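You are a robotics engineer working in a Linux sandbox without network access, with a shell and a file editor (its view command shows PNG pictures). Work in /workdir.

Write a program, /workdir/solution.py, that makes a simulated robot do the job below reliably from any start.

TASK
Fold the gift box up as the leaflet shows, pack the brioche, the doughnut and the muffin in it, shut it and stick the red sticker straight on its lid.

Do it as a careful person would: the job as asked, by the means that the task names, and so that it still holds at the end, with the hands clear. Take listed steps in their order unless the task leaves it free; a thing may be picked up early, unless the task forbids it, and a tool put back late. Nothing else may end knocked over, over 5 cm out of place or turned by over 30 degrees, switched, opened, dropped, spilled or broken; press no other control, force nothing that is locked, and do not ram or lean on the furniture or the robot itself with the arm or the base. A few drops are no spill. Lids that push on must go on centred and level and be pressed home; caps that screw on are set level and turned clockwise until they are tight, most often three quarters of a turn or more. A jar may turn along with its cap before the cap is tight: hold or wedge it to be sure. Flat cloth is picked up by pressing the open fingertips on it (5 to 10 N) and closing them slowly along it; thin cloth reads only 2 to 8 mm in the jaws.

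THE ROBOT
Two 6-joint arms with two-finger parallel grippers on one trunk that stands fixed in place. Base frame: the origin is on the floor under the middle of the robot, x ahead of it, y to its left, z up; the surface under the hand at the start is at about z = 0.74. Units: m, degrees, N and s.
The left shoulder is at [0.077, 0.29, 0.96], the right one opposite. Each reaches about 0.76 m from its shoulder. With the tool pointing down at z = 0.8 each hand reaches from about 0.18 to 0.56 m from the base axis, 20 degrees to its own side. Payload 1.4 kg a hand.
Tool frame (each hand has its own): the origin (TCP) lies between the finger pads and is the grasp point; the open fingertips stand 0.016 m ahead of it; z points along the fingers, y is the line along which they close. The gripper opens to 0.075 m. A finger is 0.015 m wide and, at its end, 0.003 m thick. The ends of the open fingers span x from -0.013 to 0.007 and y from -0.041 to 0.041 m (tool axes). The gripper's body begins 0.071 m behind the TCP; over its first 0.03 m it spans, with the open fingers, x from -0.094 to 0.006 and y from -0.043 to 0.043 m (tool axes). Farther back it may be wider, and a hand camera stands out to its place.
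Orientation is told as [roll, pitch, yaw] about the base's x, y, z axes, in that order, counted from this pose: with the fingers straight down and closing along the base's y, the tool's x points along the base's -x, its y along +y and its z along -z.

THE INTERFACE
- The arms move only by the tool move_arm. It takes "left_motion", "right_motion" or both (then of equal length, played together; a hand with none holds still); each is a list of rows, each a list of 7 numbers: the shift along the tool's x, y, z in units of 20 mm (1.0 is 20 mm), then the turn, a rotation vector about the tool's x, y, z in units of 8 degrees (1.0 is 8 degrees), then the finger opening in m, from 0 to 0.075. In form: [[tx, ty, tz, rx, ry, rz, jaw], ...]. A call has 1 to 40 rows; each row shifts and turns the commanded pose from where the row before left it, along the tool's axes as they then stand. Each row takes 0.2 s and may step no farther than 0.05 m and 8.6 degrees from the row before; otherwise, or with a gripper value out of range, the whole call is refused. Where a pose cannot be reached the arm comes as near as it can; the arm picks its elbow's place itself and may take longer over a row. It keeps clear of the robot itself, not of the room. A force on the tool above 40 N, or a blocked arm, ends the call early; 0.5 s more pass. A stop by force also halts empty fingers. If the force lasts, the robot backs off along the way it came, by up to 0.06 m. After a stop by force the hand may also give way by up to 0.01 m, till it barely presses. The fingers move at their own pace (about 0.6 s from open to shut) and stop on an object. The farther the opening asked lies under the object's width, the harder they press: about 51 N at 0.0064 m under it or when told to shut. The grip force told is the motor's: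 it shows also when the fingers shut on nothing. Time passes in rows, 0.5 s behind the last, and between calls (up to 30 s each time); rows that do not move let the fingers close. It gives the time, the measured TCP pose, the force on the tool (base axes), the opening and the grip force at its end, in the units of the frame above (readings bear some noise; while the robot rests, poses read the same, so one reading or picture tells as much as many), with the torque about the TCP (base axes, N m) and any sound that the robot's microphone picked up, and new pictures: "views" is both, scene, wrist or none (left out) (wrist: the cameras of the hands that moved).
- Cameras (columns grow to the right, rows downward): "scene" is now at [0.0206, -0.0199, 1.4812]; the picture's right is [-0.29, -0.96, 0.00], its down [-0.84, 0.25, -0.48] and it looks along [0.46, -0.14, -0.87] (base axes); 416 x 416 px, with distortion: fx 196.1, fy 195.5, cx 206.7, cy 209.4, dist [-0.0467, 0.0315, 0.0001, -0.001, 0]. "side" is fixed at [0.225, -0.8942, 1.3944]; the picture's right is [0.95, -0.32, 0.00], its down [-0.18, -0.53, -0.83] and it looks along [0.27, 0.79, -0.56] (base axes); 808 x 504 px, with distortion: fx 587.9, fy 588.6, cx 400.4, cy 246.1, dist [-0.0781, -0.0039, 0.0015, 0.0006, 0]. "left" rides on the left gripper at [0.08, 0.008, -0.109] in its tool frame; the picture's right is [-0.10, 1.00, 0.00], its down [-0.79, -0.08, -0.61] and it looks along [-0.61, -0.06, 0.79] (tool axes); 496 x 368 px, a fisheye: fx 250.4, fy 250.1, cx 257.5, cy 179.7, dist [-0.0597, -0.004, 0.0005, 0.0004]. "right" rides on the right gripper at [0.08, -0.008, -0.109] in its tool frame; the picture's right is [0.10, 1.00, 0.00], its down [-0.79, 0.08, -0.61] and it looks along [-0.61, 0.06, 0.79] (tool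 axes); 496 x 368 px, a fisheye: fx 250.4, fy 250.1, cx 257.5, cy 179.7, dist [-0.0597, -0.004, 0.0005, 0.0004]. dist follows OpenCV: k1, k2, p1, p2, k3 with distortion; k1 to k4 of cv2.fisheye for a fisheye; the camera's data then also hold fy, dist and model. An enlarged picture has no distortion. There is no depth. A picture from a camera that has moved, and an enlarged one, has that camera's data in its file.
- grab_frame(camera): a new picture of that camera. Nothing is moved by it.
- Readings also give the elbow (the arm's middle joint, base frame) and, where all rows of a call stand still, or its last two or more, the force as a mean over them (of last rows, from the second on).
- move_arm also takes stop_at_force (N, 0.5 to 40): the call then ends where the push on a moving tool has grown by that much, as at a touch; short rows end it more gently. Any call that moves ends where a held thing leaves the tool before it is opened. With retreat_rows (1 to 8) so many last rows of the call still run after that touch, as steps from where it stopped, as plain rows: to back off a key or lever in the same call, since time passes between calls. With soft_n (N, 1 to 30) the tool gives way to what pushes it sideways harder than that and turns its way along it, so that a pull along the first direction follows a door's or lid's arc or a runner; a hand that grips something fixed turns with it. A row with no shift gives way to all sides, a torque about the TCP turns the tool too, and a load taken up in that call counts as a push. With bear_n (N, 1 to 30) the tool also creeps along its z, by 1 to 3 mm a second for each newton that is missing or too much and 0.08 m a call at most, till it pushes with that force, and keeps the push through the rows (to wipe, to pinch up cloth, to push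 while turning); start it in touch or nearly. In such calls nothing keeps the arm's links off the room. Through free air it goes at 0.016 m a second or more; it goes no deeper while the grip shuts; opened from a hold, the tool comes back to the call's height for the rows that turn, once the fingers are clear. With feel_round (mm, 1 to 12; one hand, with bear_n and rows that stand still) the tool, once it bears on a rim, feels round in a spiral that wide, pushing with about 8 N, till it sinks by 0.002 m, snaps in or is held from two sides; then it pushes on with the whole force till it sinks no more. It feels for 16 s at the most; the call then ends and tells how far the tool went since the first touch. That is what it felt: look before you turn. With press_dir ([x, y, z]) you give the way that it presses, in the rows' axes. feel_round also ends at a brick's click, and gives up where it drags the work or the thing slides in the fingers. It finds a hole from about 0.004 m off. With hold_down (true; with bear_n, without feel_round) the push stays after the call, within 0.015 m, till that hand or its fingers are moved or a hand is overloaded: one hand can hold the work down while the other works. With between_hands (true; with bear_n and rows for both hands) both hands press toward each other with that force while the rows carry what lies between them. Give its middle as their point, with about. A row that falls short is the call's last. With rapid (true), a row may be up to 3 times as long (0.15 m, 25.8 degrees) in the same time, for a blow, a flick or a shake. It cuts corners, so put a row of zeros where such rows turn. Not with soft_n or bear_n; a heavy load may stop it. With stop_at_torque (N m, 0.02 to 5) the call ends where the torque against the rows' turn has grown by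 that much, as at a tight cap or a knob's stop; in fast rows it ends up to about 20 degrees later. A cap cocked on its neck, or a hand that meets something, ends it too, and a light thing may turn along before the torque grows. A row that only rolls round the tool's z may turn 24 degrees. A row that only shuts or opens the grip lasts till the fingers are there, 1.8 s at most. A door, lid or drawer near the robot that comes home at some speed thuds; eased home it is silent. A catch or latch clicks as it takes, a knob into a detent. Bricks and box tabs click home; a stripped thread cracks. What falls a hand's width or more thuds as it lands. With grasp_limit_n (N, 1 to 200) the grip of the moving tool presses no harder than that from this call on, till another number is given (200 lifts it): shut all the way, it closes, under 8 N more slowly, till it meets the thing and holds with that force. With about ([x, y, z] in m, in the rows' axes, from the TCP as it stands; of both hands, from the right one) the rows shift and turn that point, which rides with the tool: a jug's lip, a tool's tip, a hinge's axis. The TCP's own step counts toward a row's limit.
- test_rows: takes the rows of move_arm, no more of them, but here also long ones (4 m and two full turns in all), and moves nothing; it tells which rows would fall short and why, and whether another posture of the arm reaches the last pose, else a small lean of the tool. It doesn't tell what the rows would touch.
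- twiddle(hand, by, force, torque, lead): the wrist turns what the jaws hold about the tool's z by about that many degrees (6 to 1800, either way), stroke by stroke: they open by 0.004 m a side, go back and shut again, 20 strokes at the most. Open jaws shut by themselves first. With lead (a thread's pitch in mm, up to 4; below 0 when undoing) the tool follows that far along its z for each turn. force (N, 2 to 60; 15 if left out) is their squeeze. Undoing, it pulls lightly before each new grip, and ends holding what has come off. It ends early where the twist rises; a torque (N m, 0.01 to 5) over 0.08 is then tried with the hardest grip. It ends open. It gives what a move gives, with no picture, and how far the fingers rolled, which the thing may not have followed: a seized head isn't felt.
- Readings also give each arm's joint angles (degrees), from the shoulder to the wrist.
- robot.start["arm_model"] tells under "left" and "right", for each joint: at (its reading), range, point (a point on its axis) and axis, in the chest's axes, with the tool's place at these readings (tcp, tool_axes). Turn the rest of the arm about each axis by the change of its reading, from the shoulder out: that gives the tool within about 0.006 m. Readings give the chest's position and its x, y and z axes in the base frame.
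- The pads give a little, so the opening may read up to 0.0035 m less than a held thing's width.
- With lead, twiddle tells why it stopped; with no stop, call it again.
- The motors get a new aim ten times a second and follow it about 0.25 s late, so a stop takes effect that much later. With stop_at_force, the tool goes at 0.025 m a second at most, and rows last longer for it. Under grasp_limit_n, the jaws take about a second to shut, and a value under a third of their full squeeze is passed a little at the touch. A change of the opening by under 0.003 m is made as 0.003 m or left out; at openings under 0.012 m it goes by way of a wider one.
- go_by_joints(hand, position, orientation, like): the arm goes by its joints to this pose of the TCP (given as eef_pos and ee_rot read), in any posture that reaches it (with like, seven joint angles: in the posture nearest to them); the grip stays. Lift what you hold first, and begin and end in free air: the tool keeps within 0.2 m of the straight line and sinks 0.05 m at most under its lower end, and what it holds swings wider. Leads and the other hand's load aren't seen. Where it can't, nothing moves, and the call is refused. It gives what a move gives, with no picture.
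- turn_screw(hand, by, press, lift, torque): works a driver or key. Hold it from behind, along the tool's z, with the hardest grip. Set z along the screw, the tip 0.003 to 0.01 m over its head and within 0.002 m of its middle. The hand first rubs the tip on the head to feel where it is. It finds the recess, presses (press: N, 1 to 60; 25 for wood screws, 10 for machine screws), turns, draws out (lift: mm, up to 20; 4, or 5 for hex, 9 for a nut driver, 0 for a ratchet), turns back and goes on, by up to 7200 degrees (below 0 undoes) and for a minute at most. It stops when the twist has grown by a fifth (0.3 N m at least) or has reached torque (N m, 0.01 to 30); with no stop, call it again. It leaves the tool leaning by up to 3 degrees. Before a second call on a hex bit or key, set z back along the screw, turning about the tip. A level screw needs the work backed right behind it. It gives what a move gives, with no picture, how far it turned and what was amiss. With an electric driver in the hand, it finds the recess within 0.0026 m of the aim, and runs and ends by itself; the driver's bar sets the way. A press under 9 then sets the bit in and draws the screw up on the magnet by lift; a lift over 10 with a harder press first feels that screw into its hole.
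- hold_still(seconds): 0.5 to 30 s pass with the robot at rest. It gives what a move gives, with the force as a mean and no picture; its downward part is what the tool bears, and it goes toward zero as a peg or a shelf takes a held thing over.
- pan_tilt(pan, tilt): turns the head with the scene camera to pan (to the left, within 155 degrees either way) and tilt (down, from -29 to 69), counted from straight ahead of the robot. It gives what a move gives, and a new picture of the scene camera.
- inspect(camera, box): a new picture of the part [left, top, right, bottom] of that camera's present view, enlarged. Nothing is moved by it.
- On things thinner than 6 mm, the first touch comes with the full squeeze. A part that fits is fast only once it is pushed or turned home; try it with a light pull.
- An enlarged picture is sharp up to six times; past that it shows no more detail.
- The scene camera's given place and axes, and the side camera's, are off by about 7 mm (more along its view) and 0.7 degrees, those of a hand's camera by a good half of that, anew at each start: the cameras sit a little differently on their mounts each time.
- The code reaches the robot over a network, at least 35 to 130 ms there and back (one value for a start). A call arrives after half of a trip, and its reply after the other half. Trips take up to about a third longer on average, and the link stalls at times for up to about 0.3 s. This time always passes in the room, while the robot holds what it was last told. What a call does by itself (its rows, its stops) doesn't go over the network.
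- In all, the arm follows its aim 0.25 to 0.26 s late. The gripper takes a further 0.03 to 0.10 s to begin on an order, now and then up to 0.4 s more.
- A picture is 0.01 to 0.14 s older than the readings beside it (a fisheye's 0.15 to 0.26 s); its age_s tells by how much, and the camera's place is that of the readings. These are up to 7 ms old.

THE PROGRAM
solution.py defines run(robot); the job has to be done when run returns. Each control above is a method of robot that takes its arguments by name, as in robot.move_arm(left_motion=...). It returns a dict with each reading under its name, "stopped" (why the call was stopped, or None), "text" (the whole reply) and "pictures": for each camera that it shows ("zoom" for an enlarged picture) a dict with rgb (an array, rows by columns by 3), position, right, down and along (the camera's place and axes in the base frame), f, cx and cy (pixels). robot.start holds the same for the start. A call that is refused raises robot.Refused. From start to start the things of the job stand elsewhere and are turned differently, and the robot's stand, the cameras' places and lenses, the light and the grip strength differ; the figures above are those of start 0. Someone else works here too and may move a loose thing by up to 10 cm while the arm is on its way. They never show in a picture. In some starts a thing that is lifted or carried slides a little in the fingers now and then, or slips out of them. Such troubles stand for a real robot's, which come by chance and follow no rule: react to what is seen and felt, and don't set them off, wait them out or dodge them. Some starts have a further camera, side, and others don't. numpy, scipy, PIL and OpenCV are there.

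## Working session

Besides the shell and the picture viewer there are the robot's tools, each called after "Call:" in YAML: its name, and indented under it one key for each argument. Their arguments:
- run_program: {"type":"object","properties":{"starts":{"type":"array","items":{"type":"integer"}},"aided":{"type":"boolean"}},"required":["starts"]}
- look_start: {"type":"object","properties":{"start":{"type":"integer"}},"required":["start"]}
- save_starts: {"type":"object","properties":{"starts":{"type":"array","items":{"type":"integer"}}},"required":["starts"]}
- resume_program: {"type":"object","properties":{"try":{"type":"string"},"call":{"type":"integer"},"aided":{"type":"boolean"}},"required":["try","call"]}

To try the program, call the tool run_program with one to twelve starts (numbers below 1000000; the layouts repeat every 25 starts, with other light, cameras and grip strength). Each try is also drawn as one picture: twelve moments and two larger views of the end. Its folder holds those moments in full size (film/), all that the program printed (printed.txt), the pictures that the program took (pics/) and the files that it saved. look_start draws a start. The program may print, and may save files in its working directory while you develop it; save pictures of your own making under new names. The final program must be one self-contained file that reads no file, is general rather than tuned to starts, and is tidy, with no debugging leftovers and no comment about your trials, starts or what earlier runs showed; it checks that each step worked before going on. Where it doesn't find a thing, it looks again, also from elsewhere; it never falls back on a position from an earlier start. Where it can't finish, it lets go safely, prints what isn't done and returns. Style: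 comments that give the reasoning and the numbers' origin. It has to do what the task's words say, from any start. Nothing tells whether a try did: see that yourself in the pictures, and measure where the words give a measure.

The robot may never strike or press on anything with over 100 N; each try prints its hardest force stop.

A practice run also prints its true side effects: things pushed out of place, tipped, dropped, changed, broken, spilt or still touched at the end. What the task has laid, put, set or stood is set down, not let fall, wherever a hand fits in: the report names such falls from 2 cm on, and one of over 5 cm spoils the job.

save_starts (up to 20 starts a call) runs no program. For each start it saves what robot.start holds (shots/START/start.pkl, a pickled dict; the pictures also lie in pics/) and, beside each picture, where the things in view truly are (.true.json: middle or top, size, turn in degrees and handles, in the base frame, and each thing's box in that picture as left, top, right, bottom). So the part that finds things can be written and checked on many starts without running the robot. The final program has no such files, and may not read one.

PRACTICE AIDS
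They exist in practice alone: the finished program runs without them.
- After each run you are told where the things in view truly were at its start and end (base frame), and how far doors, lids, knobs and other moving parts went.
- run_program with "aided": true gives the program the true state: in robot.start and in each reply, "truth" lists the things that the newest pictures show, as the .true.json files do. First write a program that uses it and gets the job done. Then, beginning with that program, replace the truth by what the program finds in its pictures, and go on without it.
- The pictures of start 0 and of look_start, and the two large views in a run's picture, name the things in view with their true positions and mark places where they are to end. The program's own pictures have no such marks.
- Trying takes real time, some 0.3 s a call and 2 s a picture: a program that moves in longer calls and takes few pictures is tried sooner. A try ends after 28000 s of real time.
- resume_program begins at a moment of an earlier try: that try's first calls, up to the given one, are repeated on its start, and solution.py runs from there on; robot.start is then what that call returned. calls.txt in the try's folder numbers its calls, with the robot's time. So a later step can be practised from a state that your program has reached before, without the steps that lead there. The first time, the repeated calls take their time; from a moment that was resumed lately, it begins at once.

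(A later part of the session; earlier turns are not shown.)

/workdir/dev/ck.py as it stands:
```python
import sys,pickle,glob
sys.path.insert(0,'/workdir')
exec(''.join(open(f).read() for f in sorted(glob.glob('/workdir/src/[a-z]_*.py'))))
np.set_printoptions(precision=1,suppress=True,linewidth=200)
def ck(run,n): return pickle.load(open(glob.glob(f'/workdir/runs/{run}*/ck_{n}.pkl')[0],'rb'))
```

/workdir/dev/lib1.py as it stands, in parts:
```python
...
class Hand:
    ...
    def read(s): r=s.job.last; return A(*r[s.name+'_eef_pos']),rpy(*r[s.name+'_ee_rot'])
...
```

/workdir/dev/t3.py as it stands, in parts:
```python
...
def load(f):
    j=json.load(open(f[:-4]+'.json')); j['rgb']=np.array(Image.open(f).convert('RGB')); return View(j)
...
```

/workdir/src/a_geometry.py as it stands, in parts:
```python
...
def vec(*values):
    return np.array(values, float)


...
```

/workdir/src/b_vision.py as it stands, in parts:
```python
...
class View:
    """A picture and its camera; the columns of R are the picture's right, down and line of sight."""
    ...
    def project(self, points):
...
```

Call:
run_program:
  starts: [101,103,105,109,115,122,123,124]
  aided: true

```text
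start 101: the program ran to its end; ended at 23 s after 22 calls; force stops 0; side effects: none; picture: runs/060_start101/film.png
truly, at the start (base frame, m): gift box middle [0.389, -0.061, 0.741], turned -171.0 degrees; brioche middle [0.245, 0.195, 0.757]; gift box inside top [0.39, -0.065, 0.742], turned -171.0 degrees; doughnut middle [0.336, 0.196, 0.758]; muffin middle [0.425, 0.192, 0.758]; red sticker middle [0.218, -0.483, 0.815], turned -98.0 degrees; label feeder middle [0.265, -0.49, 0.777], turned -98.0 degrees; gift box front wall middle [0.377, 0.018, 0.741], turned to -0.0 degrees (shut 90.0, open 0.0); gift box right front ear middle [0.243, -0.003, 0.741], turned to 0.0 degrees (shut 90.0, open 0.0); gift box right outer wall middle [0.247, -0.082, 0.741], turned to -0.0 degrees (shut 90.0, open 0.0); gift box left front ear middle [0.512, 0.037, 0.741], turned to -0.0 degrees (shut 90.0, open 0.0); gift box right wall top middle [0.217, -0.086, 0.741], turned to 0.0 degrees (shut 90.0, open 0.0); cocoa bun packet middle [0.305, -0.74, 0.819], turned -90.0 degrees; gift box right inner wall middle [0.187, -0.091, 0.741], turned to 0.0 degrees (shut 90.0, open 0.0); gift box right lid wing middle [0.286, -0.238, 0.741], turned to 0.0 degrees (shut 90.0, open 0.0); gift box tuck flap middle [0.424, -0.293, 0.741], turned to -0.0 degrees (shut 90.0, open 0.0)
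truly, at the end (base frame, m): gift box middle [0.389, -0.061, 0.741], turned -171.0 degrees; brioche middle [0.245, 0.195, 0.757]; gift box inside top [0.39, -0.065, 0.742], turned -171.0 degrees; doughnut middle [0.336, 0.196, 0.758]; muffin middle [0.425, 0.192, 0.758]; red sticker middle [0.218, -0.483, 0.815], turned -98.0 degrees; gift box front wall middle [0.377, 0.018, 0.741], turned to -0.0 degrees (shut 90.0, open 0.0); gift box back wall middle [0.401, -0.14, 0.741], turned to -0.0 degrees (shut 90.0, open 0.0); gift box right outer wall middle [0.247, -0.082, 0.741], turned to -0.0 degrees (shut 90.0, open 0.0); gift box right front ear middle [0.243, -0.003, 0.741], turned to 0.0 degrees (shut 90.0, open 0.0); gift box right back ear middle [0.266, -0.158, 0.741], turned to 0.0 degrees (shut 90.0, open 0.0); gift box right wall top middle [0.217, -0.086, 0.741], turned to 0.0 degrees (shut 90.0, open 0.0); gift box left outer wall middle [0.532, -0.039, 0.741], turned to 0.0 degrees (shut 90.0, open 0.0); gift box left front ear middle [0.512, 0.037, 0.741], turned to -0.0 degrees (shut 90.0, open 0.0); gift box lid middle [0.413, -0.218, 0.741], turned to 0.0 degrees (shut 90.0, open 0.0); gift box left back ear middle [0.535, -0.118, 0.741], turned to 0.0 degrees (shut 90.0, open 0.0)
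truly, parts that move: gift box front wall turns from 90 (shut) to 0 (open) degrees: -0 at the start, -0 to -0 on the way, -0 at the end; gift box right front ear turns from 90 (shut) to 0 (open) degrees: 0 at the start, 0 to 0 on the way, 0 at the end; gift box right outer wall turns from 90 (shut) to 0 (open) degrees: -0 at the start, -0 to -0 on the way, -0 at the end; gift box left front ear turns from 90 (shut) to 0 (open) degrees: -0 at the start, -0 to -0 on the way, -0 at the end; gift box right wall top turns from 90 (shut) to 0 (open) degrees: 0 at the start, 0 to 0 on the way, 0 at the end; gift box right inner wall turns from 90 (shut) to 0 (open) degrees: 0 at the start, 0 to 0 on the way, 0 at the end; gift box right lid wing turns from 90 (shut) to 0 (open) degrees: 0 at the start, 0 to 0 on the way, 0 at the end; gift box tuck flap turns from 90 (shut) to 0 (open) degrees: -0 at the start, -0 to -0 on the way, -0 at the end

start 103: the program ran to its end; ended at 23 s after 22 calls; force stops 0; side effects: none; picture: runs/060_start103/film.png
truly, at the start (base frame, m): gift box middle [0.348, 0.002, 0.741], turned 8.0 degrees; brioche middle [0.245, 0.295, 0.757]; gift box inside top [0.348, 0.006, 0.742], turned 8.0 degrees; doughnut middle [0.336, 0.296, 0.758]; muffin middle [0.425, 0.292, 0.758]; red sticker middle [0.285, -0.377, 0.815], turned -86.0 degrees; label feeder middle [0.333, -0.374, 0.777], turned -86.0 degrees; gift box lid middle [0.327, 0.159, 0.741], turned to -0.0 degrees (shut 90.0, open 0.0); gift box tuck flap middle [0.317, 0.235, 0.741], turned to -0.0 degrees (shut 90.0, open 0.0); gift box left lid wing middle [0.2, 0.144, 0.741], turned to 0.0 degrees (shut 90.0, open 0.0); gift box back wall middle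 [0.338, 0.081, 0.741], turned to -0.0 degrees (shut 90.0, open 0.0); cocoa bun packet middle [0.305, -0.64, 0.819], turned -90.0 degrees; gift box left back ear middle [0.203, 0.062, 0.741], turned to 0.0 degrees (shut 90.0, open 0.0); sugared bun packet middle [0.395, -0.64, 0.819], turned -85.0 degrees; gift box right lid wing middle [0.454, 0.178, 0.741], turned to 0.0 degrees (shut 90.0, open 0.0); gift box right back ear middle [0.473, 0.098, 0.741], turned to 0.0 degrees (shut 90.0, open 0.0)
truly, at the end (base frame, m): gift box middle [0.348, 0.002, 0.741], turned 8.0 degrees; brioche middle [0.245, 0.295, 0.757]; gift box inside top [0.348, 0.006, 0.742], turned 8.0 degrees; doughnut middle [0.336, 0.296, 0.758]; muffin middle [0.425, 0.292, 0.758]; red sticker middle [0.285, -0.377, 0.815], turned -86.0 degrees; gift box front wall middle [0.359, -0.077, 0.741], turned to 0.0 degrees (shut 90.0, open 0.0); gift box back wall middle [0.338, 0.081, 0.741], turned to -0.0 degrees (shut 90.0, open 0.0); gift box right outer wall middle [0.491, 0.021, 0.741], turned to 0.0 degrees (shut 90.0, open 0.0); gift box right front ear middle [0.494, -0.058, 0.741], turned to -0.0 degrees (shut 90.0, open 0.0); gift box right back ear middle [0.473, 0.098, 0.741], turned to 0.0 degrees (shut 90.0, open 0.0); gift box left outer wall middle [0.206, -0.017, 0.741], turned to -0.0 degrees (shut 90.0, open 0.0); gift box left front ear middle [0.224, -0.094, 0.741], turned to -0.0 degrees (shut 90.0, open 0.0); gift box right wall top middle [0.521, 0.025, 0.741], turned to 0.0 degrees (shut 90.0, open 0.0); gift box lid middle [0.327, 0.159, 0.741], turned to -0.0 degrees (shut 90.0, open 0.0); gift box left back ear middle [0.203, 0.062, 0.741], turned to 0.0 degrees (shut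 90.0, open 0.0)
truly, parts that move: gift box lid turns from 90 (shut) to 0 (open) degrees: -0 at the start, -0 to -0 on the way, -0 at the end; gift box tuck flap turns from 90 (shut) to 0 (open) degrees: -0 at the start, -0 to -0 on the way, -0 at the end; gift box left lid wing turns from 90 (shut) to 0 (open) degrees: 0 at the start, 0 to 0 on the way, 0 at the end; gift box back wall turns from 90 (shut) to 0 (open) degrees: -0 at the start, -0 to -0 on the way, -0 at the end; gift box left back ear turns from 90 (shut) to 0 (open) degrees: 0 at the start, 0 to 0 on the way, 0 at the end; gift box right lid wing turns from 90 (shut) to 0 (open) degrees: 0 at the start, 0 to 0 on the way, 0 at the end; gift box right back ear turns from 90 (shut) to 0 (open) degrees: 0 at the start, 0 to 0 on the way, 0 at the end; gift box left front ear turns from 90 (shut) to 0 (open) degrees: -0 at the start, -0 to -0 on the way, -0 at the end

start 105: the program ran to its end; ended at 22 s after 22 calls; force stops 0; side effects: none; picture: runs/060_start105/film.png
truly, at the start (base frame, m): gift box middle [0.292, -0.029, 0.741], turned -114.0 degrees; brioche middle [0.245, 0.295, 0.757]; gift box inside top [0.296, -0.03, 0.742], turned -114.0 degrees; doughnut middle [0.336, 0.296, 0.758]; muffin middle [0.425, 0.292, 0.758]; red sticker middle [0.399, -0.402, 0.815], turned -66.0 degrees; gift box left inner wall middle [0.374, 0.158, 0.741], turned to 0.0 degrees (shut 90.0, open 0.0); label feeder middle [0.443, -0.383, 0.777], turned -66.0 degrees; gift box left wall top middle [0.362, 0.131, 0.741], turned to 0.0 degrees (shut 90.0, open 0.0); gift box left front ear middle [0.275, 0.128, 0.741], turned to -0.0 degrees (shut 90.0, open 0.0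); gift box left outer wall middle [0.35, 0.103, 0.741], turned to 0.0 degrees (shut 90.0, open 0.0); cocoa bun packet middle [0.305, -0.64, 0.819], turned -90.0 degrees; sugared bun packet middle [0.395, -0.64, 0.819], turned -85.0 degrees; gift box left back ear middle [0.419, 0.065, 0.741], turned to 0.0 degrees (shut 90.0, open 0.0); gift box right inner wall middle [0.211, -0.216, 0.741], turned to 0.0 degrees (shut 90.0, open 0.0); gift box right lid wing middle [0.388, -0.21, 0.741], turned to 0.0 degrees (shut 90.0, open 0.0)
truly, at the end (base frame, m): gift box middle [0.292, -0.029, 0.741], turned -114.0 degrees; brioche middle [0.245, 0.295, 0.757]; gift box inside top [0.296, -0.03, 0.742], turned -114.0 degrees; doughnut middle [0.336, 0.296, 0.758]; muffin middle [0.425, 0.292, 0.758]; red sticker middle [0.399, -0.402, 0.815], turned -66.0 degrees; gift box back wall middle [0.366, -0.061, 0.741], turned to -0.0 degrees (shut 90.0, open 0.0); gift box front wall middle [0.219, 0.003, 0.741], turned to 0.0 degrees (shut 90.0, open 0.0); gift box right outer wall middle [0.235, -0.16, 0.741], turned to 0.0 degrees (shut 90.0, open 0.0); gift box right back ear middle [0.31, -0.185, 0.741], turned to 0.0 degrees (shut 90.0, open 0.0); gift box right front ear middle [0.166, -0.122, 0.741], turned to -0.0 degrees (shut 90.0, open 0.0); gift box right wall top middle [0.223, -0.188, 0.741], turned to 0.0 degrees (shut 90.0, open 0.0); gift box lid middle [0.438, -0.092, 0.741], turned to -0.0 degrees (shut 90.0, open 0.0); gift box right inner wall middle [0.211, -0.216, 0.741], turned to 0.0 degrees (shut 90.0, open 0.0); gift box left outer wall middle [0.35, 0.103, 0.741], turned to 0.0 degrees (shut 90.0, open 0.0); gift box left back ear middle [0.419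, 0.065, 0.741], turned to 0.0 degrees (shut 90.0, open 0.0)
truly, parts that move: gift box left inner wall turns from 90 (shut) to 0 (open) degrees: 0 at the start, 0 to 0 on the way, 0 at the end; gift box left wall top turns from 90 (shut) to 0 (open) degrees: 0 at the start, 0 to 0 on the way, 0 at the end; gift box left front ear turns from 90 (shut) to 0 (open) degrees: -0 at the start, -0 to -0 on the way, -0 at the end; gift box left outer wall turns from 90 (shut) to 0 (open) degrees: 0 at the start, 0 to 0 on the way, 0 at the end; gift box left back ear turns from 90 (shut) to 0 (open) degrees: 0 at the start, 0 to 0 on the way, 0 at the end; gift box right inner wall turns from 90 (shut) to 0 (open) degrees: 0 at the start, 0 to 0 on the way, 0 at the end; gift box right lid wing turns from 90 (shut) to 0 (open) degrees: 0 at the start, 0 to 0 on the way, 0 at the end; gift box right back ear turns from 90 (shut) to 0 (open) degrees: 0 at the start, 0 to 0 on the way, 0 at the end

start 109: the program ran to its end; ended at 14 s after 18 calls; force stops 0; side effects: none; picture: runs/060_start109/film.png
truly, at the start (base frame, m): gift box middle [0.466, 0.171, 0.741], turned -139.0 degrees; brioche middle [0.345, 0.345, 0.757]; gift box inside top [0.468, 0.168, 0.742], turned -139.0 degrees; doughnut middle [0.436, 0.346, 0.758]; muffin middle [0.524, 0.338, 0.76]; red sticker middle [0.467, -0.347, 0.815], turned -61.0 degrees; gift box front wall middle [0.414, 0.231, 0.741], turned to 0.0 degrees (shut 90.0, open 0.0); label feeder middle [0.509, -0.324, 0.777], turned -61.0 degrees; cocoa bun packet middle [0.405, -0.59, 0.819], turned -90.0 degrees; gift box right front ear middle [0.311, 0.141, 0.741], turned to -0.0 degrees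 (shut 90.0, open 0.0); gift box left front ear middle [0.518, 0.319, 0.741], turned to 1.1 degrees (shut 90.0, open 0.0); green label clip middle [0.31, -0.645, 0.777], turned -90.0 degrees; sugared bun packet middle [0.495, -0.59, 0.819], turned -85.0 degrees; gift box right outer wall middle [0.357, 0.077, 0.741], turned to 0.0 degrees (shut 90.0, open 0.0); gift box right wall top middle [0.334, 0.057, 0.741], turned to 0.0 degrees (shut 90.0, open 0.0); gift box left outer wall middle [0.575, 0.265, 0.741], turned to 0.0 degrees (shut 90.0, open 0.0)
truly, at the end (base frame, m): gift box middle [0.466, 0.171, 0.741], turned -139.0 degrees; brioche middle [0.345, 0.345, 0.757]; gift box inside top [0.468, 0.168, 0.742], turned -139.0 degrees; doughnut middle [0.436, 0.346, 0.758]; muffin middle [0.524, 0.338, 0.76]; red sticker middle [0.467, -0.347, 0.815], turned -61.0 degrees; gift box front wall middle [0.414, 0.231, 0.741], turned to 0.0 degrees (shut 90.0, open 0.0); label feeder middle [0.509, -0.324, 0.777], turned -61.0 degrees; cocoa bun packet middle [0.405, -0.59, 0.819], turned -90.0 degrees; gift box right front ear middle [0.311, 0.141, 0.741], turned to -0.0 degrees (shut 90.0, open 0.0); gift box left front ear middle [0.518, 0.319, 0.741], turned to 1.1 degrees (shut 90.0, open 0.0); green label clip middle [0.31, -0.645, 0.777], turned -90.0 degrees; sugared bun packet middle [0.495, -0.59, 0.819], turned -85.0 degrees; gift box right outer wall middle [0.357, 0.077, 0.741], turned to 0.0 degrees (shut 90.0, open 0.0); gift box left outer wall middle [0.575, 0.265, 0.741], turned to 0.0 degrees (shut 90.0, open 0.0); gift box right wall top middle [0.334, 0.057, 0.741], turned to 0.0 degrees (shut 90.0, open 0.0)
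truly, parts that move: gift box front wall turns from 90 (shut) to 0 (open) degrees: 0 at the start, 0 to 0 on the way, 0 at the end; gift box right front ear turns from 90 (shut) to 0 (open) degrees: -0 at the start, -0 to -0 on the way, -0 at the end; gift box left front ear turns from 90 (shut) to 0 (open) degrees: 1.1 at the start, 1.1 to 1.1 on the way, 1.1 at the end; gift box right outer wall turns from 90 (shut) to 0 (open) degrees: 0 at the start, 0 to 0 on the way, 0 at the end; gift box right wall top turns from 90 (shut) to 0 (open) degrees: 0 at the start, 0 to 0 on the way, 0 at the end; gift box left outer wall turns from 90 (shut) to 0 (open) degrees: 0 at the start, 0 to 0 on the way, 0 at the end; gift box back wall turns from 90 (shut) to 0 (open) degrees: 0 at the start, 0 to 0 on the way, 0 at the end; gift box left back ear turns from 90 (shut) to 0 (open) degrees: 0 at the start, 0 to 0 on the way, 0 at the end

start 115: the program ran to its end; ended at 6 s after 7 calls; force stops 0; side effects: none; picture: runs/060_start115/film.png
truly, at the start (base frame, m): gift box middle [0.464, -0.205, 0.741], turned -120.0 degrees; brioche middle [0.395, 0.145, 0.757]; gift box inside top [0.467, -0.207, 0.742], turned -120.0 degrees; doughnut middle [0.486, 0.146, 0.758]; muffin middle [0.575, 0.142, 0.758]; red sticker middle [0.352, -0.507, 0.815], turned -78.0 degrees; gift box left front ear middle [0.465, -0.048, 0.741], turned to -0.0 degrees (shut 90.0, open 0.0); gift box right front ear middle [0.327, -0.283, 0.741], turned to -0.0 degrees (shut 90.0, open 0.0); gift box front wall middle [0.395, -0.164, 0.741], turned to 0.0 degrees (shut 90.0, open 0.0); gift box right outer wall middle [0.391, -0.329, 0.741], turned to 0.0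 degrees (shut 90.0, open 0.0); gift box right wall top middle [0.376, -0.355, 0.741], turned to 0.0 degrees (shut 90.0, open 0.0); gift box left wall top middle [0.552, -0.054, 0.741], turned to 0.0 degrees (shut 90.0, open 0.0); gift box left inner wall middle [0.567, -0.029, 0.741], turned to 0.0 degrees (shut 90.0, open 0.0); gift box left outer wall middle [0.536, -0.08, 0.741], turned to 0.0 degrees (shut 90.0, open 0.0); gift box right inner wall middle [0.361, -0.381, 0.741], turned to 0.0 degrees (shut 90.0, open 0.0); gift box right back ear middle [0.463, -0.362, 0.741], turned to 0.0 degrees (shut 90.0, open 0.0)
truly, at the end (base frame, m): gift box middle [0.464, -0.205, 0.741], turned -120.0 degrees; brioche middle [0.395, 0.145, 0.757]; gift box inside top [0.467, -0.207, 0.742], turned -120.0 degrees; doughnut middle [0.486, 0.146, 0.758]; muffin middle [0.575, 0.142, 0.758]; red sticker middle [0.352, -0.507, 0.815], turned -78.0 degrees; gift box right inner wall middle [0.361, -0.381, 0.741], turned to 0.0 degrees (shut 90.0, open 0.0); gift box right front ear middle [0.327, -0.283, 0.741], turned to -0.0 degrees (shut 90.0, open 0.0); gift box right wall top middle [0.376, -0.355, 0.741], turned to 0.0 degrees (shut 90.0, open 0.0); gift box right outer wall middle [0.391, -0.329, 0.741], turned to 0.0 degrees (shut 90.0, open 0.0); label feeder middle [0.399, -0.497, 0.777], turned -78.0 degrees; gift box right back ear middle [0.463, -0.362, 0.741], turned to 0.0 degrees (shut 90.0, open 0.0); gift box front wall middle [0.395, -0.164, 0.741], turned to 0.0 degrees (shut 90.0, open 0.0); gift box right lid wing middle [0.537, -0.396, 0.741], turned to 0.0 degrees (shut 90.0, open 0.0); gift box back wall middle [0.533, -0.245, 0.741], turned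 to -0.0 degrees (shut 90.0, open 0.0); gift box lid middle [0.601, -0.285, 0.741], turned to -0.0 degrees (shut 90.0, open 0.0)
truly, parts that move: gift box left front ear turns from 90 (shut) to 0 (open) degrees: -0 at the start, -0 to -0 on the way, -0 at the end; gift box right front ear turns from 90 (shut) to 0 (open) degrees: -0 at the start, -0 to -0 on the way, -0 at the end; gift box front wall turns from 90 (shut) to 0 (open) degrees: 0 at the start, 0 to 0 on the way, 0 at the end; gift box right outer wall turns from 90 (shut) to 0 (open) degrees: 0 at the start, 0 to 0 on the way, 0 at the end; gift box right wall top turns from 90 (shut) to 0 (open) degrees: 0 at the start, 0 to 0 on the way, 0 at the end; gift box left wall top turns from 90 (shut) to 0 (open) degrees: 0 at the start, 0 to 0 on the way, 0 at the end; gift box left inner wall turns from 90 (shut) to 0 (open) degrees: 0 at the start, 0 to 0 on the way, 0 at the end; gift box left outer wall turns from 90 (shut) to 0 (open) degrees: 0 at the start, 0 to 0 on the way, 0 at the end

start 122: the program ran to its end; ended at 21 s after 22 calls; force stops 0; side effects: none; picture: runs/060_start122/film.png
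truly, at the start (base frame, m): gift box middle [0.377, 0.016, 0.741], turned -90.0 degrees; brioche middle [0.395, 0.245, 0.757]; gift box inside top [0.381, 0.016, 0.742], turned -90.0 degrees; doughnut middle [0.486, 0.246, 0.758]; muffin middle [0.575, 0.242, 0.758]; red sticker middle [0.497, -0.392, 0.815], turned -74.0 degrees; gift box left front ear middle [0.298, 0.152, 0.741], turned to -0.0 degrees (shut 90.0, open 0.0); gift box left wall top middle [0.376, 0.19, 0.741], turned to 0.0 degrees (shut 90.0, open 0.0); gift box left outer wall middle [0.376, 0.16, 0.741], turned to 0.0 degrees (shut 90.0, open 0.0); gift box left inner wall middle [0.376, 0.22, 0.741], turned to 0.0 degrees (shut 90.0, open 0.0); gift box front wall middle [0.297, 0.015, 0.741], turned to -0.0 degrees (shut 90.0, open 0.0); gift box left back ear middle [0.454, 0.152, 0.741], turned to 0.0 degrees (shut 90.0, open 0.0); label feeder middle [0.543, -0.379, 0.777], turned -74.0 degrees; cocoa bun packet middle [0.455, -0.69, 0.819], turned -90.0 degrees; gift box right inner wall middle [0.378, -0.188, 0.741], turned to 0.0 degrees (shut 90.0, open 0.0); gift box back wall middle [0.457, 0.016, 0.741], turned to -0.0 degrees (shut 90.0, open 0.0)
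truly, at the end (base frame, m): gift box middle [0.377, 0.016, 0.741], turned -90.0 degrees; brioche middle [0.395, 0.245, 0.757]; gift box inside top [0.381, 0.016, 0.742], turned -90.0 degrees; doughnut middle [0.486, 0.246, 0.758]; muffin middle [0.575, 0.242, 0.758]; red sticker middle [0.497, -0.392, 0.815], turned -74.0 degrees; gift box front wall middle [0.297, 0.015, 0.741], turned to -0.0 degrees (shut 90.0, open 0.0); gift box back wall middle [0.457, 0.016, 0.741], turned to -0.0 degrees (shut 90.0, open 0.0); gift box right outer wall middle [0.377, -0.128, 0.741], turned to 0.0 degrees (shut 90.0, open 0.0); gift box right front ear middle [0.299, -0.121, 0.741], turned to -0.0 degrees (shut 90.0, open 0.0); gift box right back ear middle [0.456, -0.12, 0.741], turned to 0.0 degrees (shut 90.0, open 0.0); gift box right wall top middle [0.377, -0.158, 0.741], turned to 0.0 degrees (shut 90.0, open 0.0); gift box left outer wall middle [0.376, 0.16, 0.741], turned to 0.0 degrees (shut 90.0, open 0.0); gift box left front ear middle [0.298, 0.152, 0.741], turned to -0.0 degrees (shut 90.0, open 0.0); gift box lid middle [0.536, 0.016, 0.741], turned to -0.0 degrees (shut 90.0, open 0.0); gift box left back ear middle [0.454, 0.152, 0.741], turned to 0.0 degrees (shut 90.0, open 0.0)
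truly, parts that move: gift box left front ear turns from 90 (shut) to 0 (open) degrees: -0 at the start, -0 to -0 on the way, -0 at the end; gift box left wall top turns from 90 (shut) to 0 (open) degrees: 0 at the start, 0 to 0 on the way, 0 at the end; gift box left outer wall turns from 90 (shut) to 0 (open) degrees: 0 at the start, 0 to 0 on the way, 0 at the end; gift box left inner wall turns from 90 (shut) to 0 (open) degrees: 0 at the start, 0 to 0 on the way, 0 at the end; gift box front wall turns from 90 (shut) to 0 (open) degrees: -0 at the start, -0 to -0 on the way, -0 at the end; gift box left back ear turns from 90 (shut) to 0 (open) degrees: 0 at the start, 0 to 0 on the way, 0 at the end; gift box right inner wall turns from 90 (shut) to 0 (open) degrees: 0 at the start, 0 to 0 on the way, 0 at the end; gift box back wall turns from 90 (shut) to 0 (open) degrees: -0 at the start, -0 to -0 on the way, -0 at the end

start 123: the program ran to its end; ended at 22 s after 18 calls; force stops 0; side effects: none; picture: runs/060_start123/film.png
truly, at the start (base frame, m): gift box middle [0.417, 0.08, 0.741], turned 55.0 degrees; brioche middle [0.293, 0.292, 0.759]; gift box inside top [0.414, 0.082, 0.742], turned 55.0 degrees; doughnut middle [0.383, 0.293, 0.761]; muffin middle [0.475, 0.292, 0.758]; red sticker middle [0.348, -0.281, 0.815], turned -97.0 degrees; gift box right lid wing middle [0.36, 0.277, 0.741], turned to -0.4 degrees (shut 90.0, open 0.0); gift box lid middle [0.288, 0.171, 0.741], turned to 0.1 degrees (shut 90.0, open 0.0); gift box tuck flap middle [0.226, 0.215, 0.742], turned to -0.0 degrees (shut 90.0, open 0.0); gift box left inner wall middle [0.3, -0.087, 0.741], turned to -0.0 degrees (shut 90.0, open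 0.0); gift box left wall top middle [0.317, -0.063, 0.741], turned to -0.0 degrees (shut 90.0, open 0.0); gift box left outer wall middle [0.335, -0.038, 0.741], turned to 0.0 degrees (shut 90.0, open 0.0); gift box left back ear middle [0.275, 0.014, 0.741], turned to 0.0 degrees (shut 90.0, open 0.0); gift box right back ear middle [0.432, 0.236, 0.741], turned to -0.0 degrees (shut 90.0, open 0.0); gift box back wall middle [0.352, 0.126, 0.741], turned to 0.2 degrees (shut 90.0, open 0.0); gift box left lid wing middle [0.213, 0.067, 0.741], turned to -0.0 degrees (shut 90.0, open 0.0)
truly, at the end (base frame, m): gift box middle [0.417, 0.08, 0.741], turned 55.0 degrees; brioche middle [0.293, 0.292, 0.759]; gift box inside top [0.414, 0.082, 0.742], turned 55.0 degrees; doughnut middle [0.383, 0.293, 0.761]; muffin middle [0.475, 0.292, 0.758]; red sticker middle [0.348, -0.281, 0.815], turned -97.0 degrees; label feeder middle [0.396, -0.286, 0.777], turned -97.0 degrees; gift box right lid wing middle [0.36, 0.277, 0.741], turned to -0.4 degrees (shut 90.0, open 0.0); gift box tuck flap middle [0.226, 0.215, 0.742], turned to -0.0 degrees (shut 90.0, open 0.0); gift box right back ear middle [0.432, 0.236, 0.741], turned to -0.0 degrees (shut 90.0, open 0.0); gift box lid middle [0.288, 0.171, 0.741], turned to 0.1 degrees (shut 90.0, open 0.0); gift box back wall middle [0.352, 0.126, 0.741], turned to 0.2 degrees (shut 90.0, open 0.0); cocoa bun packet middle [0.355, -0.64, 0.819], turned -90.0 degrees; gift box right outer wall middle [0.5, 0.197, 0.741], turned to -0.0 degrees (shut 90.0, open 0.0); gift box right wall top middle [0.518, 0.222, 0.741], turned to -0.0 degrees (shut 90.0, open 0.0); gift box right inner wall middle [0.535, 0.247, 0.741],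 turned to -0.0 degrees (shut 90.0, open 0.0)
truly, parts that move: gift box right lid wing turns from 90 (shut) to 0 (open) degrees: -0.4 at the start, -0.4 to -0.4 on the way, -0.4 at the end; gift box lid turns from 90 (shut) to 0 (open) degrees: 0.1 at the start, 0.1 to 0.1 on the way, 0.1 at the end; gift box tuck flap turns from 90 (shut) to 0 (open) degrees: -0 at the start, -0 to -0 on the way, -0 at the end; gift box left inner wall turns from 90 (shut) to 0 (open) degrees: -0 at the start, -0 to -0 on the way, -0 at the end; gift box left wall top turns from 90 (shut) to 0 (open) degrees: -0 at the start, -0 to -0 on the way, -0 at the end; gift box left outer wall turns from 90 (shut) to 0 (open) degrees: 0 at the start, 0 to 0 on the way, 0 at the end; gift box left back ear turns from 90 (shut) to 0 (open) degrees: 0 at the start, 0 to 0 on the way, 0 at the end; gift box right back ear turns from 90 (shut) to 0 (open) degrees: -0 at the start, -0 to -0 on the way, -0 at the end

start 124: the program ran to its end; ended at 21 s after 22 calls; force stops 0; side effects: none; picture: runs/060_start124/film.png
truly, at the start (base frame, m): gift box middle [0.465, -0.012, 0.741], turned -96.0 degrees; brioche middle [0.445, 0.195, 0.757]; gift box inside top [0.469, -0.013, 0.742], turned -96.0 degrees; doughnut middle [0.536, 0.196, 0.758]; muffin middle [0.625, 0.192, 0.758]; red sticker middle [0.569, -0.365, 0.815], turned -104.0 degrees; gift box left front ear middle [0.4, 0.131, 0.741], turned to -0.0 degrees (shut 90.0, open 0.0); gift box front wall middle [0.386, -0.005, 0.741], turned to 0.0 degrees (shut 90.0, open 0.0); gift box left outer wall middle [0.479, 0.131, 0.741], turned to 0.0 degrees (shut 90.0, open 0.0); gift box left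 wall top middle [0.482, 0.161, 0.741], turned to 0.0 degrees (shut 90.0, open 0.0); gift box left inner wall middle [0.485, 0.191, 0.741], turned to 0.0 degrees (shut 90.0, open 0.0); gift box left back ear middle [0.556, 0.116, 0.741], turned to 0.0 degrees (shut 90.0, open 0.0); gift box right inner wall middle [0.445, -0.216, 0.741], turned to 0.0 degrees (shut 90.0, open 0.0); gift box back wall middle [0.545, -0.02, 0.741], turned to -0.0 degrees (shut 90.0, open 0.0); gift box right front ear middle [0.374, -0.14, 0.741], turned to -0.0 degrees (shut 90.0, open 0.0); gift box right wall top middle [0.448, -0.186, 0.741], turned to 0.0 degrees (shut 90.0, open 0.0)
truly, at the end (base frame, m): gift box middle [0.465, -0.012, 0.741], turned -96.0 degrees; brioche middle [0.445, 0.195, 0.757]; gift box inside top [0.469, -0.013, 0.742], turned -96.0 degrees; doughnut middle [0.536, 0.196, 0.758]; muffin middle [0.625, 0.192, 0.758]; red sticker middle [0.569, -0.365, 0.815], turned -104.0 degrees; gift box front wall middle [0.386, -0.005, 0.741], turned to 0.0 degrees (shut 90.0, open 0.0); gift box back wall middle [0.545, -0.02, 0.741], turned to -0.0 degrees (shut 90.0, open 0.0); gift box right outer wall middle [0.451, -0.156, 0.741], turned to 0.0 degrees (shut 90.0, open 0.0); gift box right front ear middle [0.374, -0.14, 0.741], turned to -0.0 degrees (shut 90.0, open 0.0); gift box right back ear middle [0.53, -0.155, 0.741], turned to 0.0 degrees (shut 90.0, open 0.0); gift box right wall top middle [0.448, -0.186, 0.741], turned to 0.0 degrees (shut 90.0, open 0.0); gift box left outer wall middle [0.479, 0.131, 0.741], turned to 0.0 degrees (shut 90.0, open 0.0); gift box lid middle [0.623, -0.028, 0.741], turned to -0.0 degrees (shut 90.0, open 0.0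); gift box left front ear middle [0.4, 0.131, 0.741], turned to -0.0 degrees (shut 90.0, open 0.0); gift box right inner wall middle [0.445, -0.216, 0.741], turned to 0.0 degrees (shut 90.0, open 0.0)
truly, parts that move: gift box left front ear turns from 90 (shut) to 0 (open) degrees: -0 at the start, -0 to -0 on the way, -0 at the end; gift box front wall turns from 90 (shut) to 0 (open) degrees: 0 at the start, 0 to 0 on the way, 0 at the end; gift box left outer wall turns from 90 (shut) to 0 (open) degrees: 0 at the start, 0 to 0 on the way, 0 at the end; gift box left wall top turns from 90 (shut) to 0 (open) degrees: 0 at the start, 0 to 0 on the way, 0 at the end; gift box left inner wall turns from 90 (shut) to 0 (open) degrees: 0 at the start, 0 to 0 on the way, 0 at the end; gift box left back ear turns from 90 (shut) to 0 (open) degrees: 0 at the start, 0 to 0 on the way, 0 at the end; gift box right inner wall turns from 90 (shut) to 0 (open) degrees: 0 at the start, 0 to 0 on the way, 0 at the end; gift box back wall turns from 90 (shut) to 0 (open) degrees: -0 at the start, -0 to -0 on the way, -0 at the end
```

```bash
cd /workdir; for d in runs/06*; do echo $d; cut -c1-200 $d/log.txt; done
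```

```text
runs/060_start101
T0 1798675354.9735017
   look left share 0.87 d [ 1.   7.6 -3.1] [0.8 2.1 3.2] sd [0.8 1.3 1. ] 
T1 1798675379.072542 23.0
runs/060_start103
T0 1798675369.327325
T1 1798675392.9823208 22.7
runs/060_start105
T0 1798675354.833464
   look left share 0.91 d [ 1.7 12.  -1. ] [1.9 1.7 1.3] sd [0.8 0.9 0.9] 
   look right share 0.88 d [  8.3 -18.7  -7.1] [-4.7  2.7 -2.7] sd [0.9 1.1 0.9] 
T1 1798675377.3330665 21.7
runs/060_start109
T0 1798675367.940553
 j.hands[1], j.hands[-1])
         ~~~~~~~~~~^^^^^^^^^^^^^^^^^^^^^^^^^^^^
  File "solution.py", line 1610, in experiment
    R.travel(aim(j.box, (-10, -15, 95), j.box.R.T @ tool(W - .2 * U, V), 75)); j.calibrate(R); j.look(R)
    ~~~~~~~~^^^^^^^^^^^^^^^^^^^^^^^^^^^^^^^^^^^^^^^^^^^^^^^^^^^^^^^^^^^^^^^^^
  File "solution.py", line 646, in travel
    raise Trouble(f"the {self.name} hand cannot reach")
<run_path>.Trouble: the right hand cannot reach

#18 14 X  box[0. 0. 1.] 0 t0  
runs/060_start115
T0 1798675354.7497063
(j, j.hands[1], j.hands[-1])
         ~~~~~~~~~~^^^^^^^^^^^^^^^^^^^^^^^^^^^^
  File "solution.py", line 1604, in experiment
    L.travel(aim(j.box, (-10, 15, 95), j.box.R.T @ tool(W - .2 * U, V), 75)); j.calibrate(L); j.look(L)
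    ~~~~~~~~^^^^^^^^^^^^^^^^^^^^^^^^^^^^^^^^^^^^^^^^^^^^^^^^^^^^^^^^^^^^^^^^
  File "solution.py", line 646, in travel
    raise Trouble(f"the {self.name} hand cannot reach")
<run_path>.Trouble: the left hand cannot reach

#7 5 X  box[0. 0. 1.] 0 t0  
runs/060_start122
T0 1798675354.7441113
T1 1798675377.4082158 21.0
runs/060_start123
T0 1798675370.7590063
 j.hands[1], j.hands[-1])
         ~~~~~~~~~~^^^^^^^^^^^^^^^^^^^^^^^^^^^^
  File "solution.py", line 1610, in experiment
    R.travel(aim(j.box, (-10, -15, 95), j.box.R.T @ tool(W - .2 * U, V), 75)); j.calibrate(R); j.look(R)
    ~~~~~~~~^^^^^^^^^^^^^^^^^^^^^^^^^^^^^^^^^^^^^^^^^^^^^^^^^^^^^^^^^^^^^^^^^
  File "solution.py", line 646, in travel
    raise Trouble(f"the {self.name} hand cannot reach")
<run_path>.Trouble: the right hand cannot reach

#18 22 X  box[0. 0. 1.] 0 t0  
runs/060_start124
T0 1798675366.9540052
   look left share 0.83 d [ 1.7  6.2 -2. ] [ 1.7  1.3 -0. ] sd [0.9 0.9 0.8] 
   look right share 0.80 d [ 0.9 -8.2 -4.4] [-2.   2.8 -0.1] sd [0.8 0.8 0.9] 
T1 1798675388.0189335 21.1
```

```bash
cd /workdir; cat > dev/rec.py <<'E'
exec(open('/workdir/dev/ck.py').read())
def recs(pat):
    for d in sorted(glob.glob(f'/workdir/runs/{pat}*')):
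        try: R=pickle.load(open(d+'/rec.pkl','rb'))
        except FileNotFoundError: continue
        for r in R:
            v=View(r['data']); v.p,v.R=r['p'],r['R']; r['view']=v; r['run']=d.split('/')[-1]; yield r
def sheet(ims,cols,path='/workdir/dev/m.png',w=None):
    w=w or ims[0].shape[1]; ims=[cv2.resize(i,(w,int(i.shape[0]*w/i.shape[1]))) for i in ims]; h=max(i.shape[0] for i in ims)
    ims=[np.pad(i,((0,h-i.shape[0]),(0,0),(0,0))) for i in ims]+[np.zeros((h,w,3),np.uint8)]*(-len(ims)%cols)
    cv2.imwrite(path,np.vstack([np.hstack(ims[k:k+cols]) for k in range(0,len(ims),cols)])[...,::-1])
E
python3 - <<'E'
exec(open('/workdir/dev/rec.py').read())
R=list(recs('060'))
sheet([r['view'].rgb for k in ('all','pastries') for r in R if r['kind']==k],4)
E
```

```text
(no output)
```

View /workdir/dev/m.png

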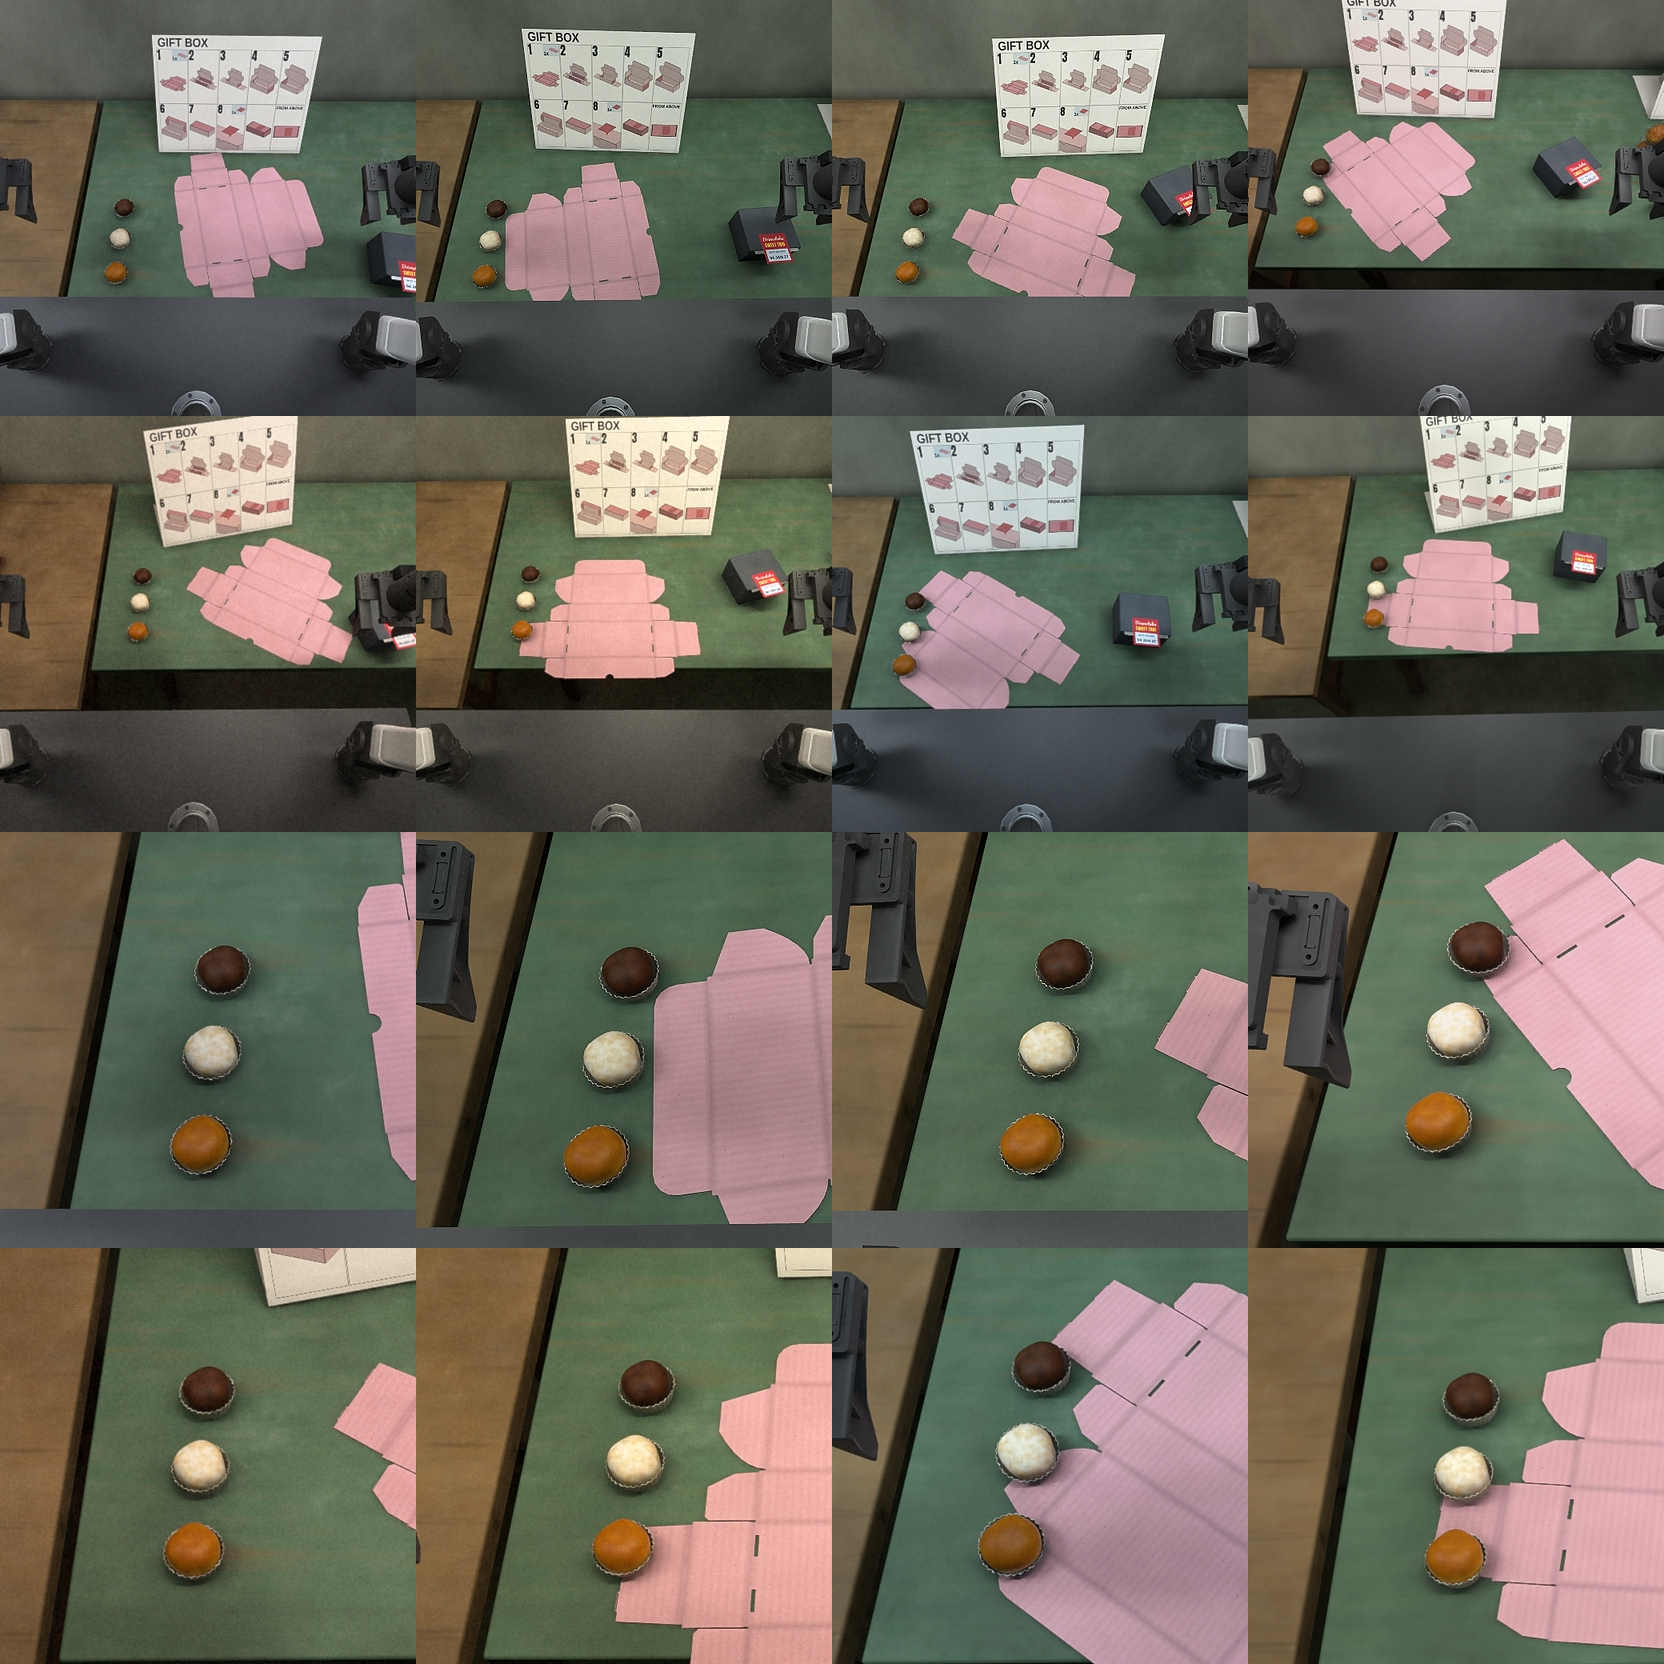

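```bash
cd /workdir; python3 - <<'E'
exec(open('/workdir/dev/rec.py').read())
R=list(recs('060'))
ims=[]
for r in R:
    if r['kind'] in ('brioche','doughnut','muffin') and r['run'][-3:] in ('101','109','122','123','124'):
        im=r['view'].rgb.copy(); c=r['view'].project(vec(*r['things'][r['kind']]['centre'])); cv2.circle(im,tuple(int(x) for x in c),3,(0,255,255),-1); ims.append(im)
ims+= [r['view'].rgb[50:358] for r in R if r['kind']=='feeder'][:5]
sheet(ims,5,w=340)
E
```

```text
(no output)
```

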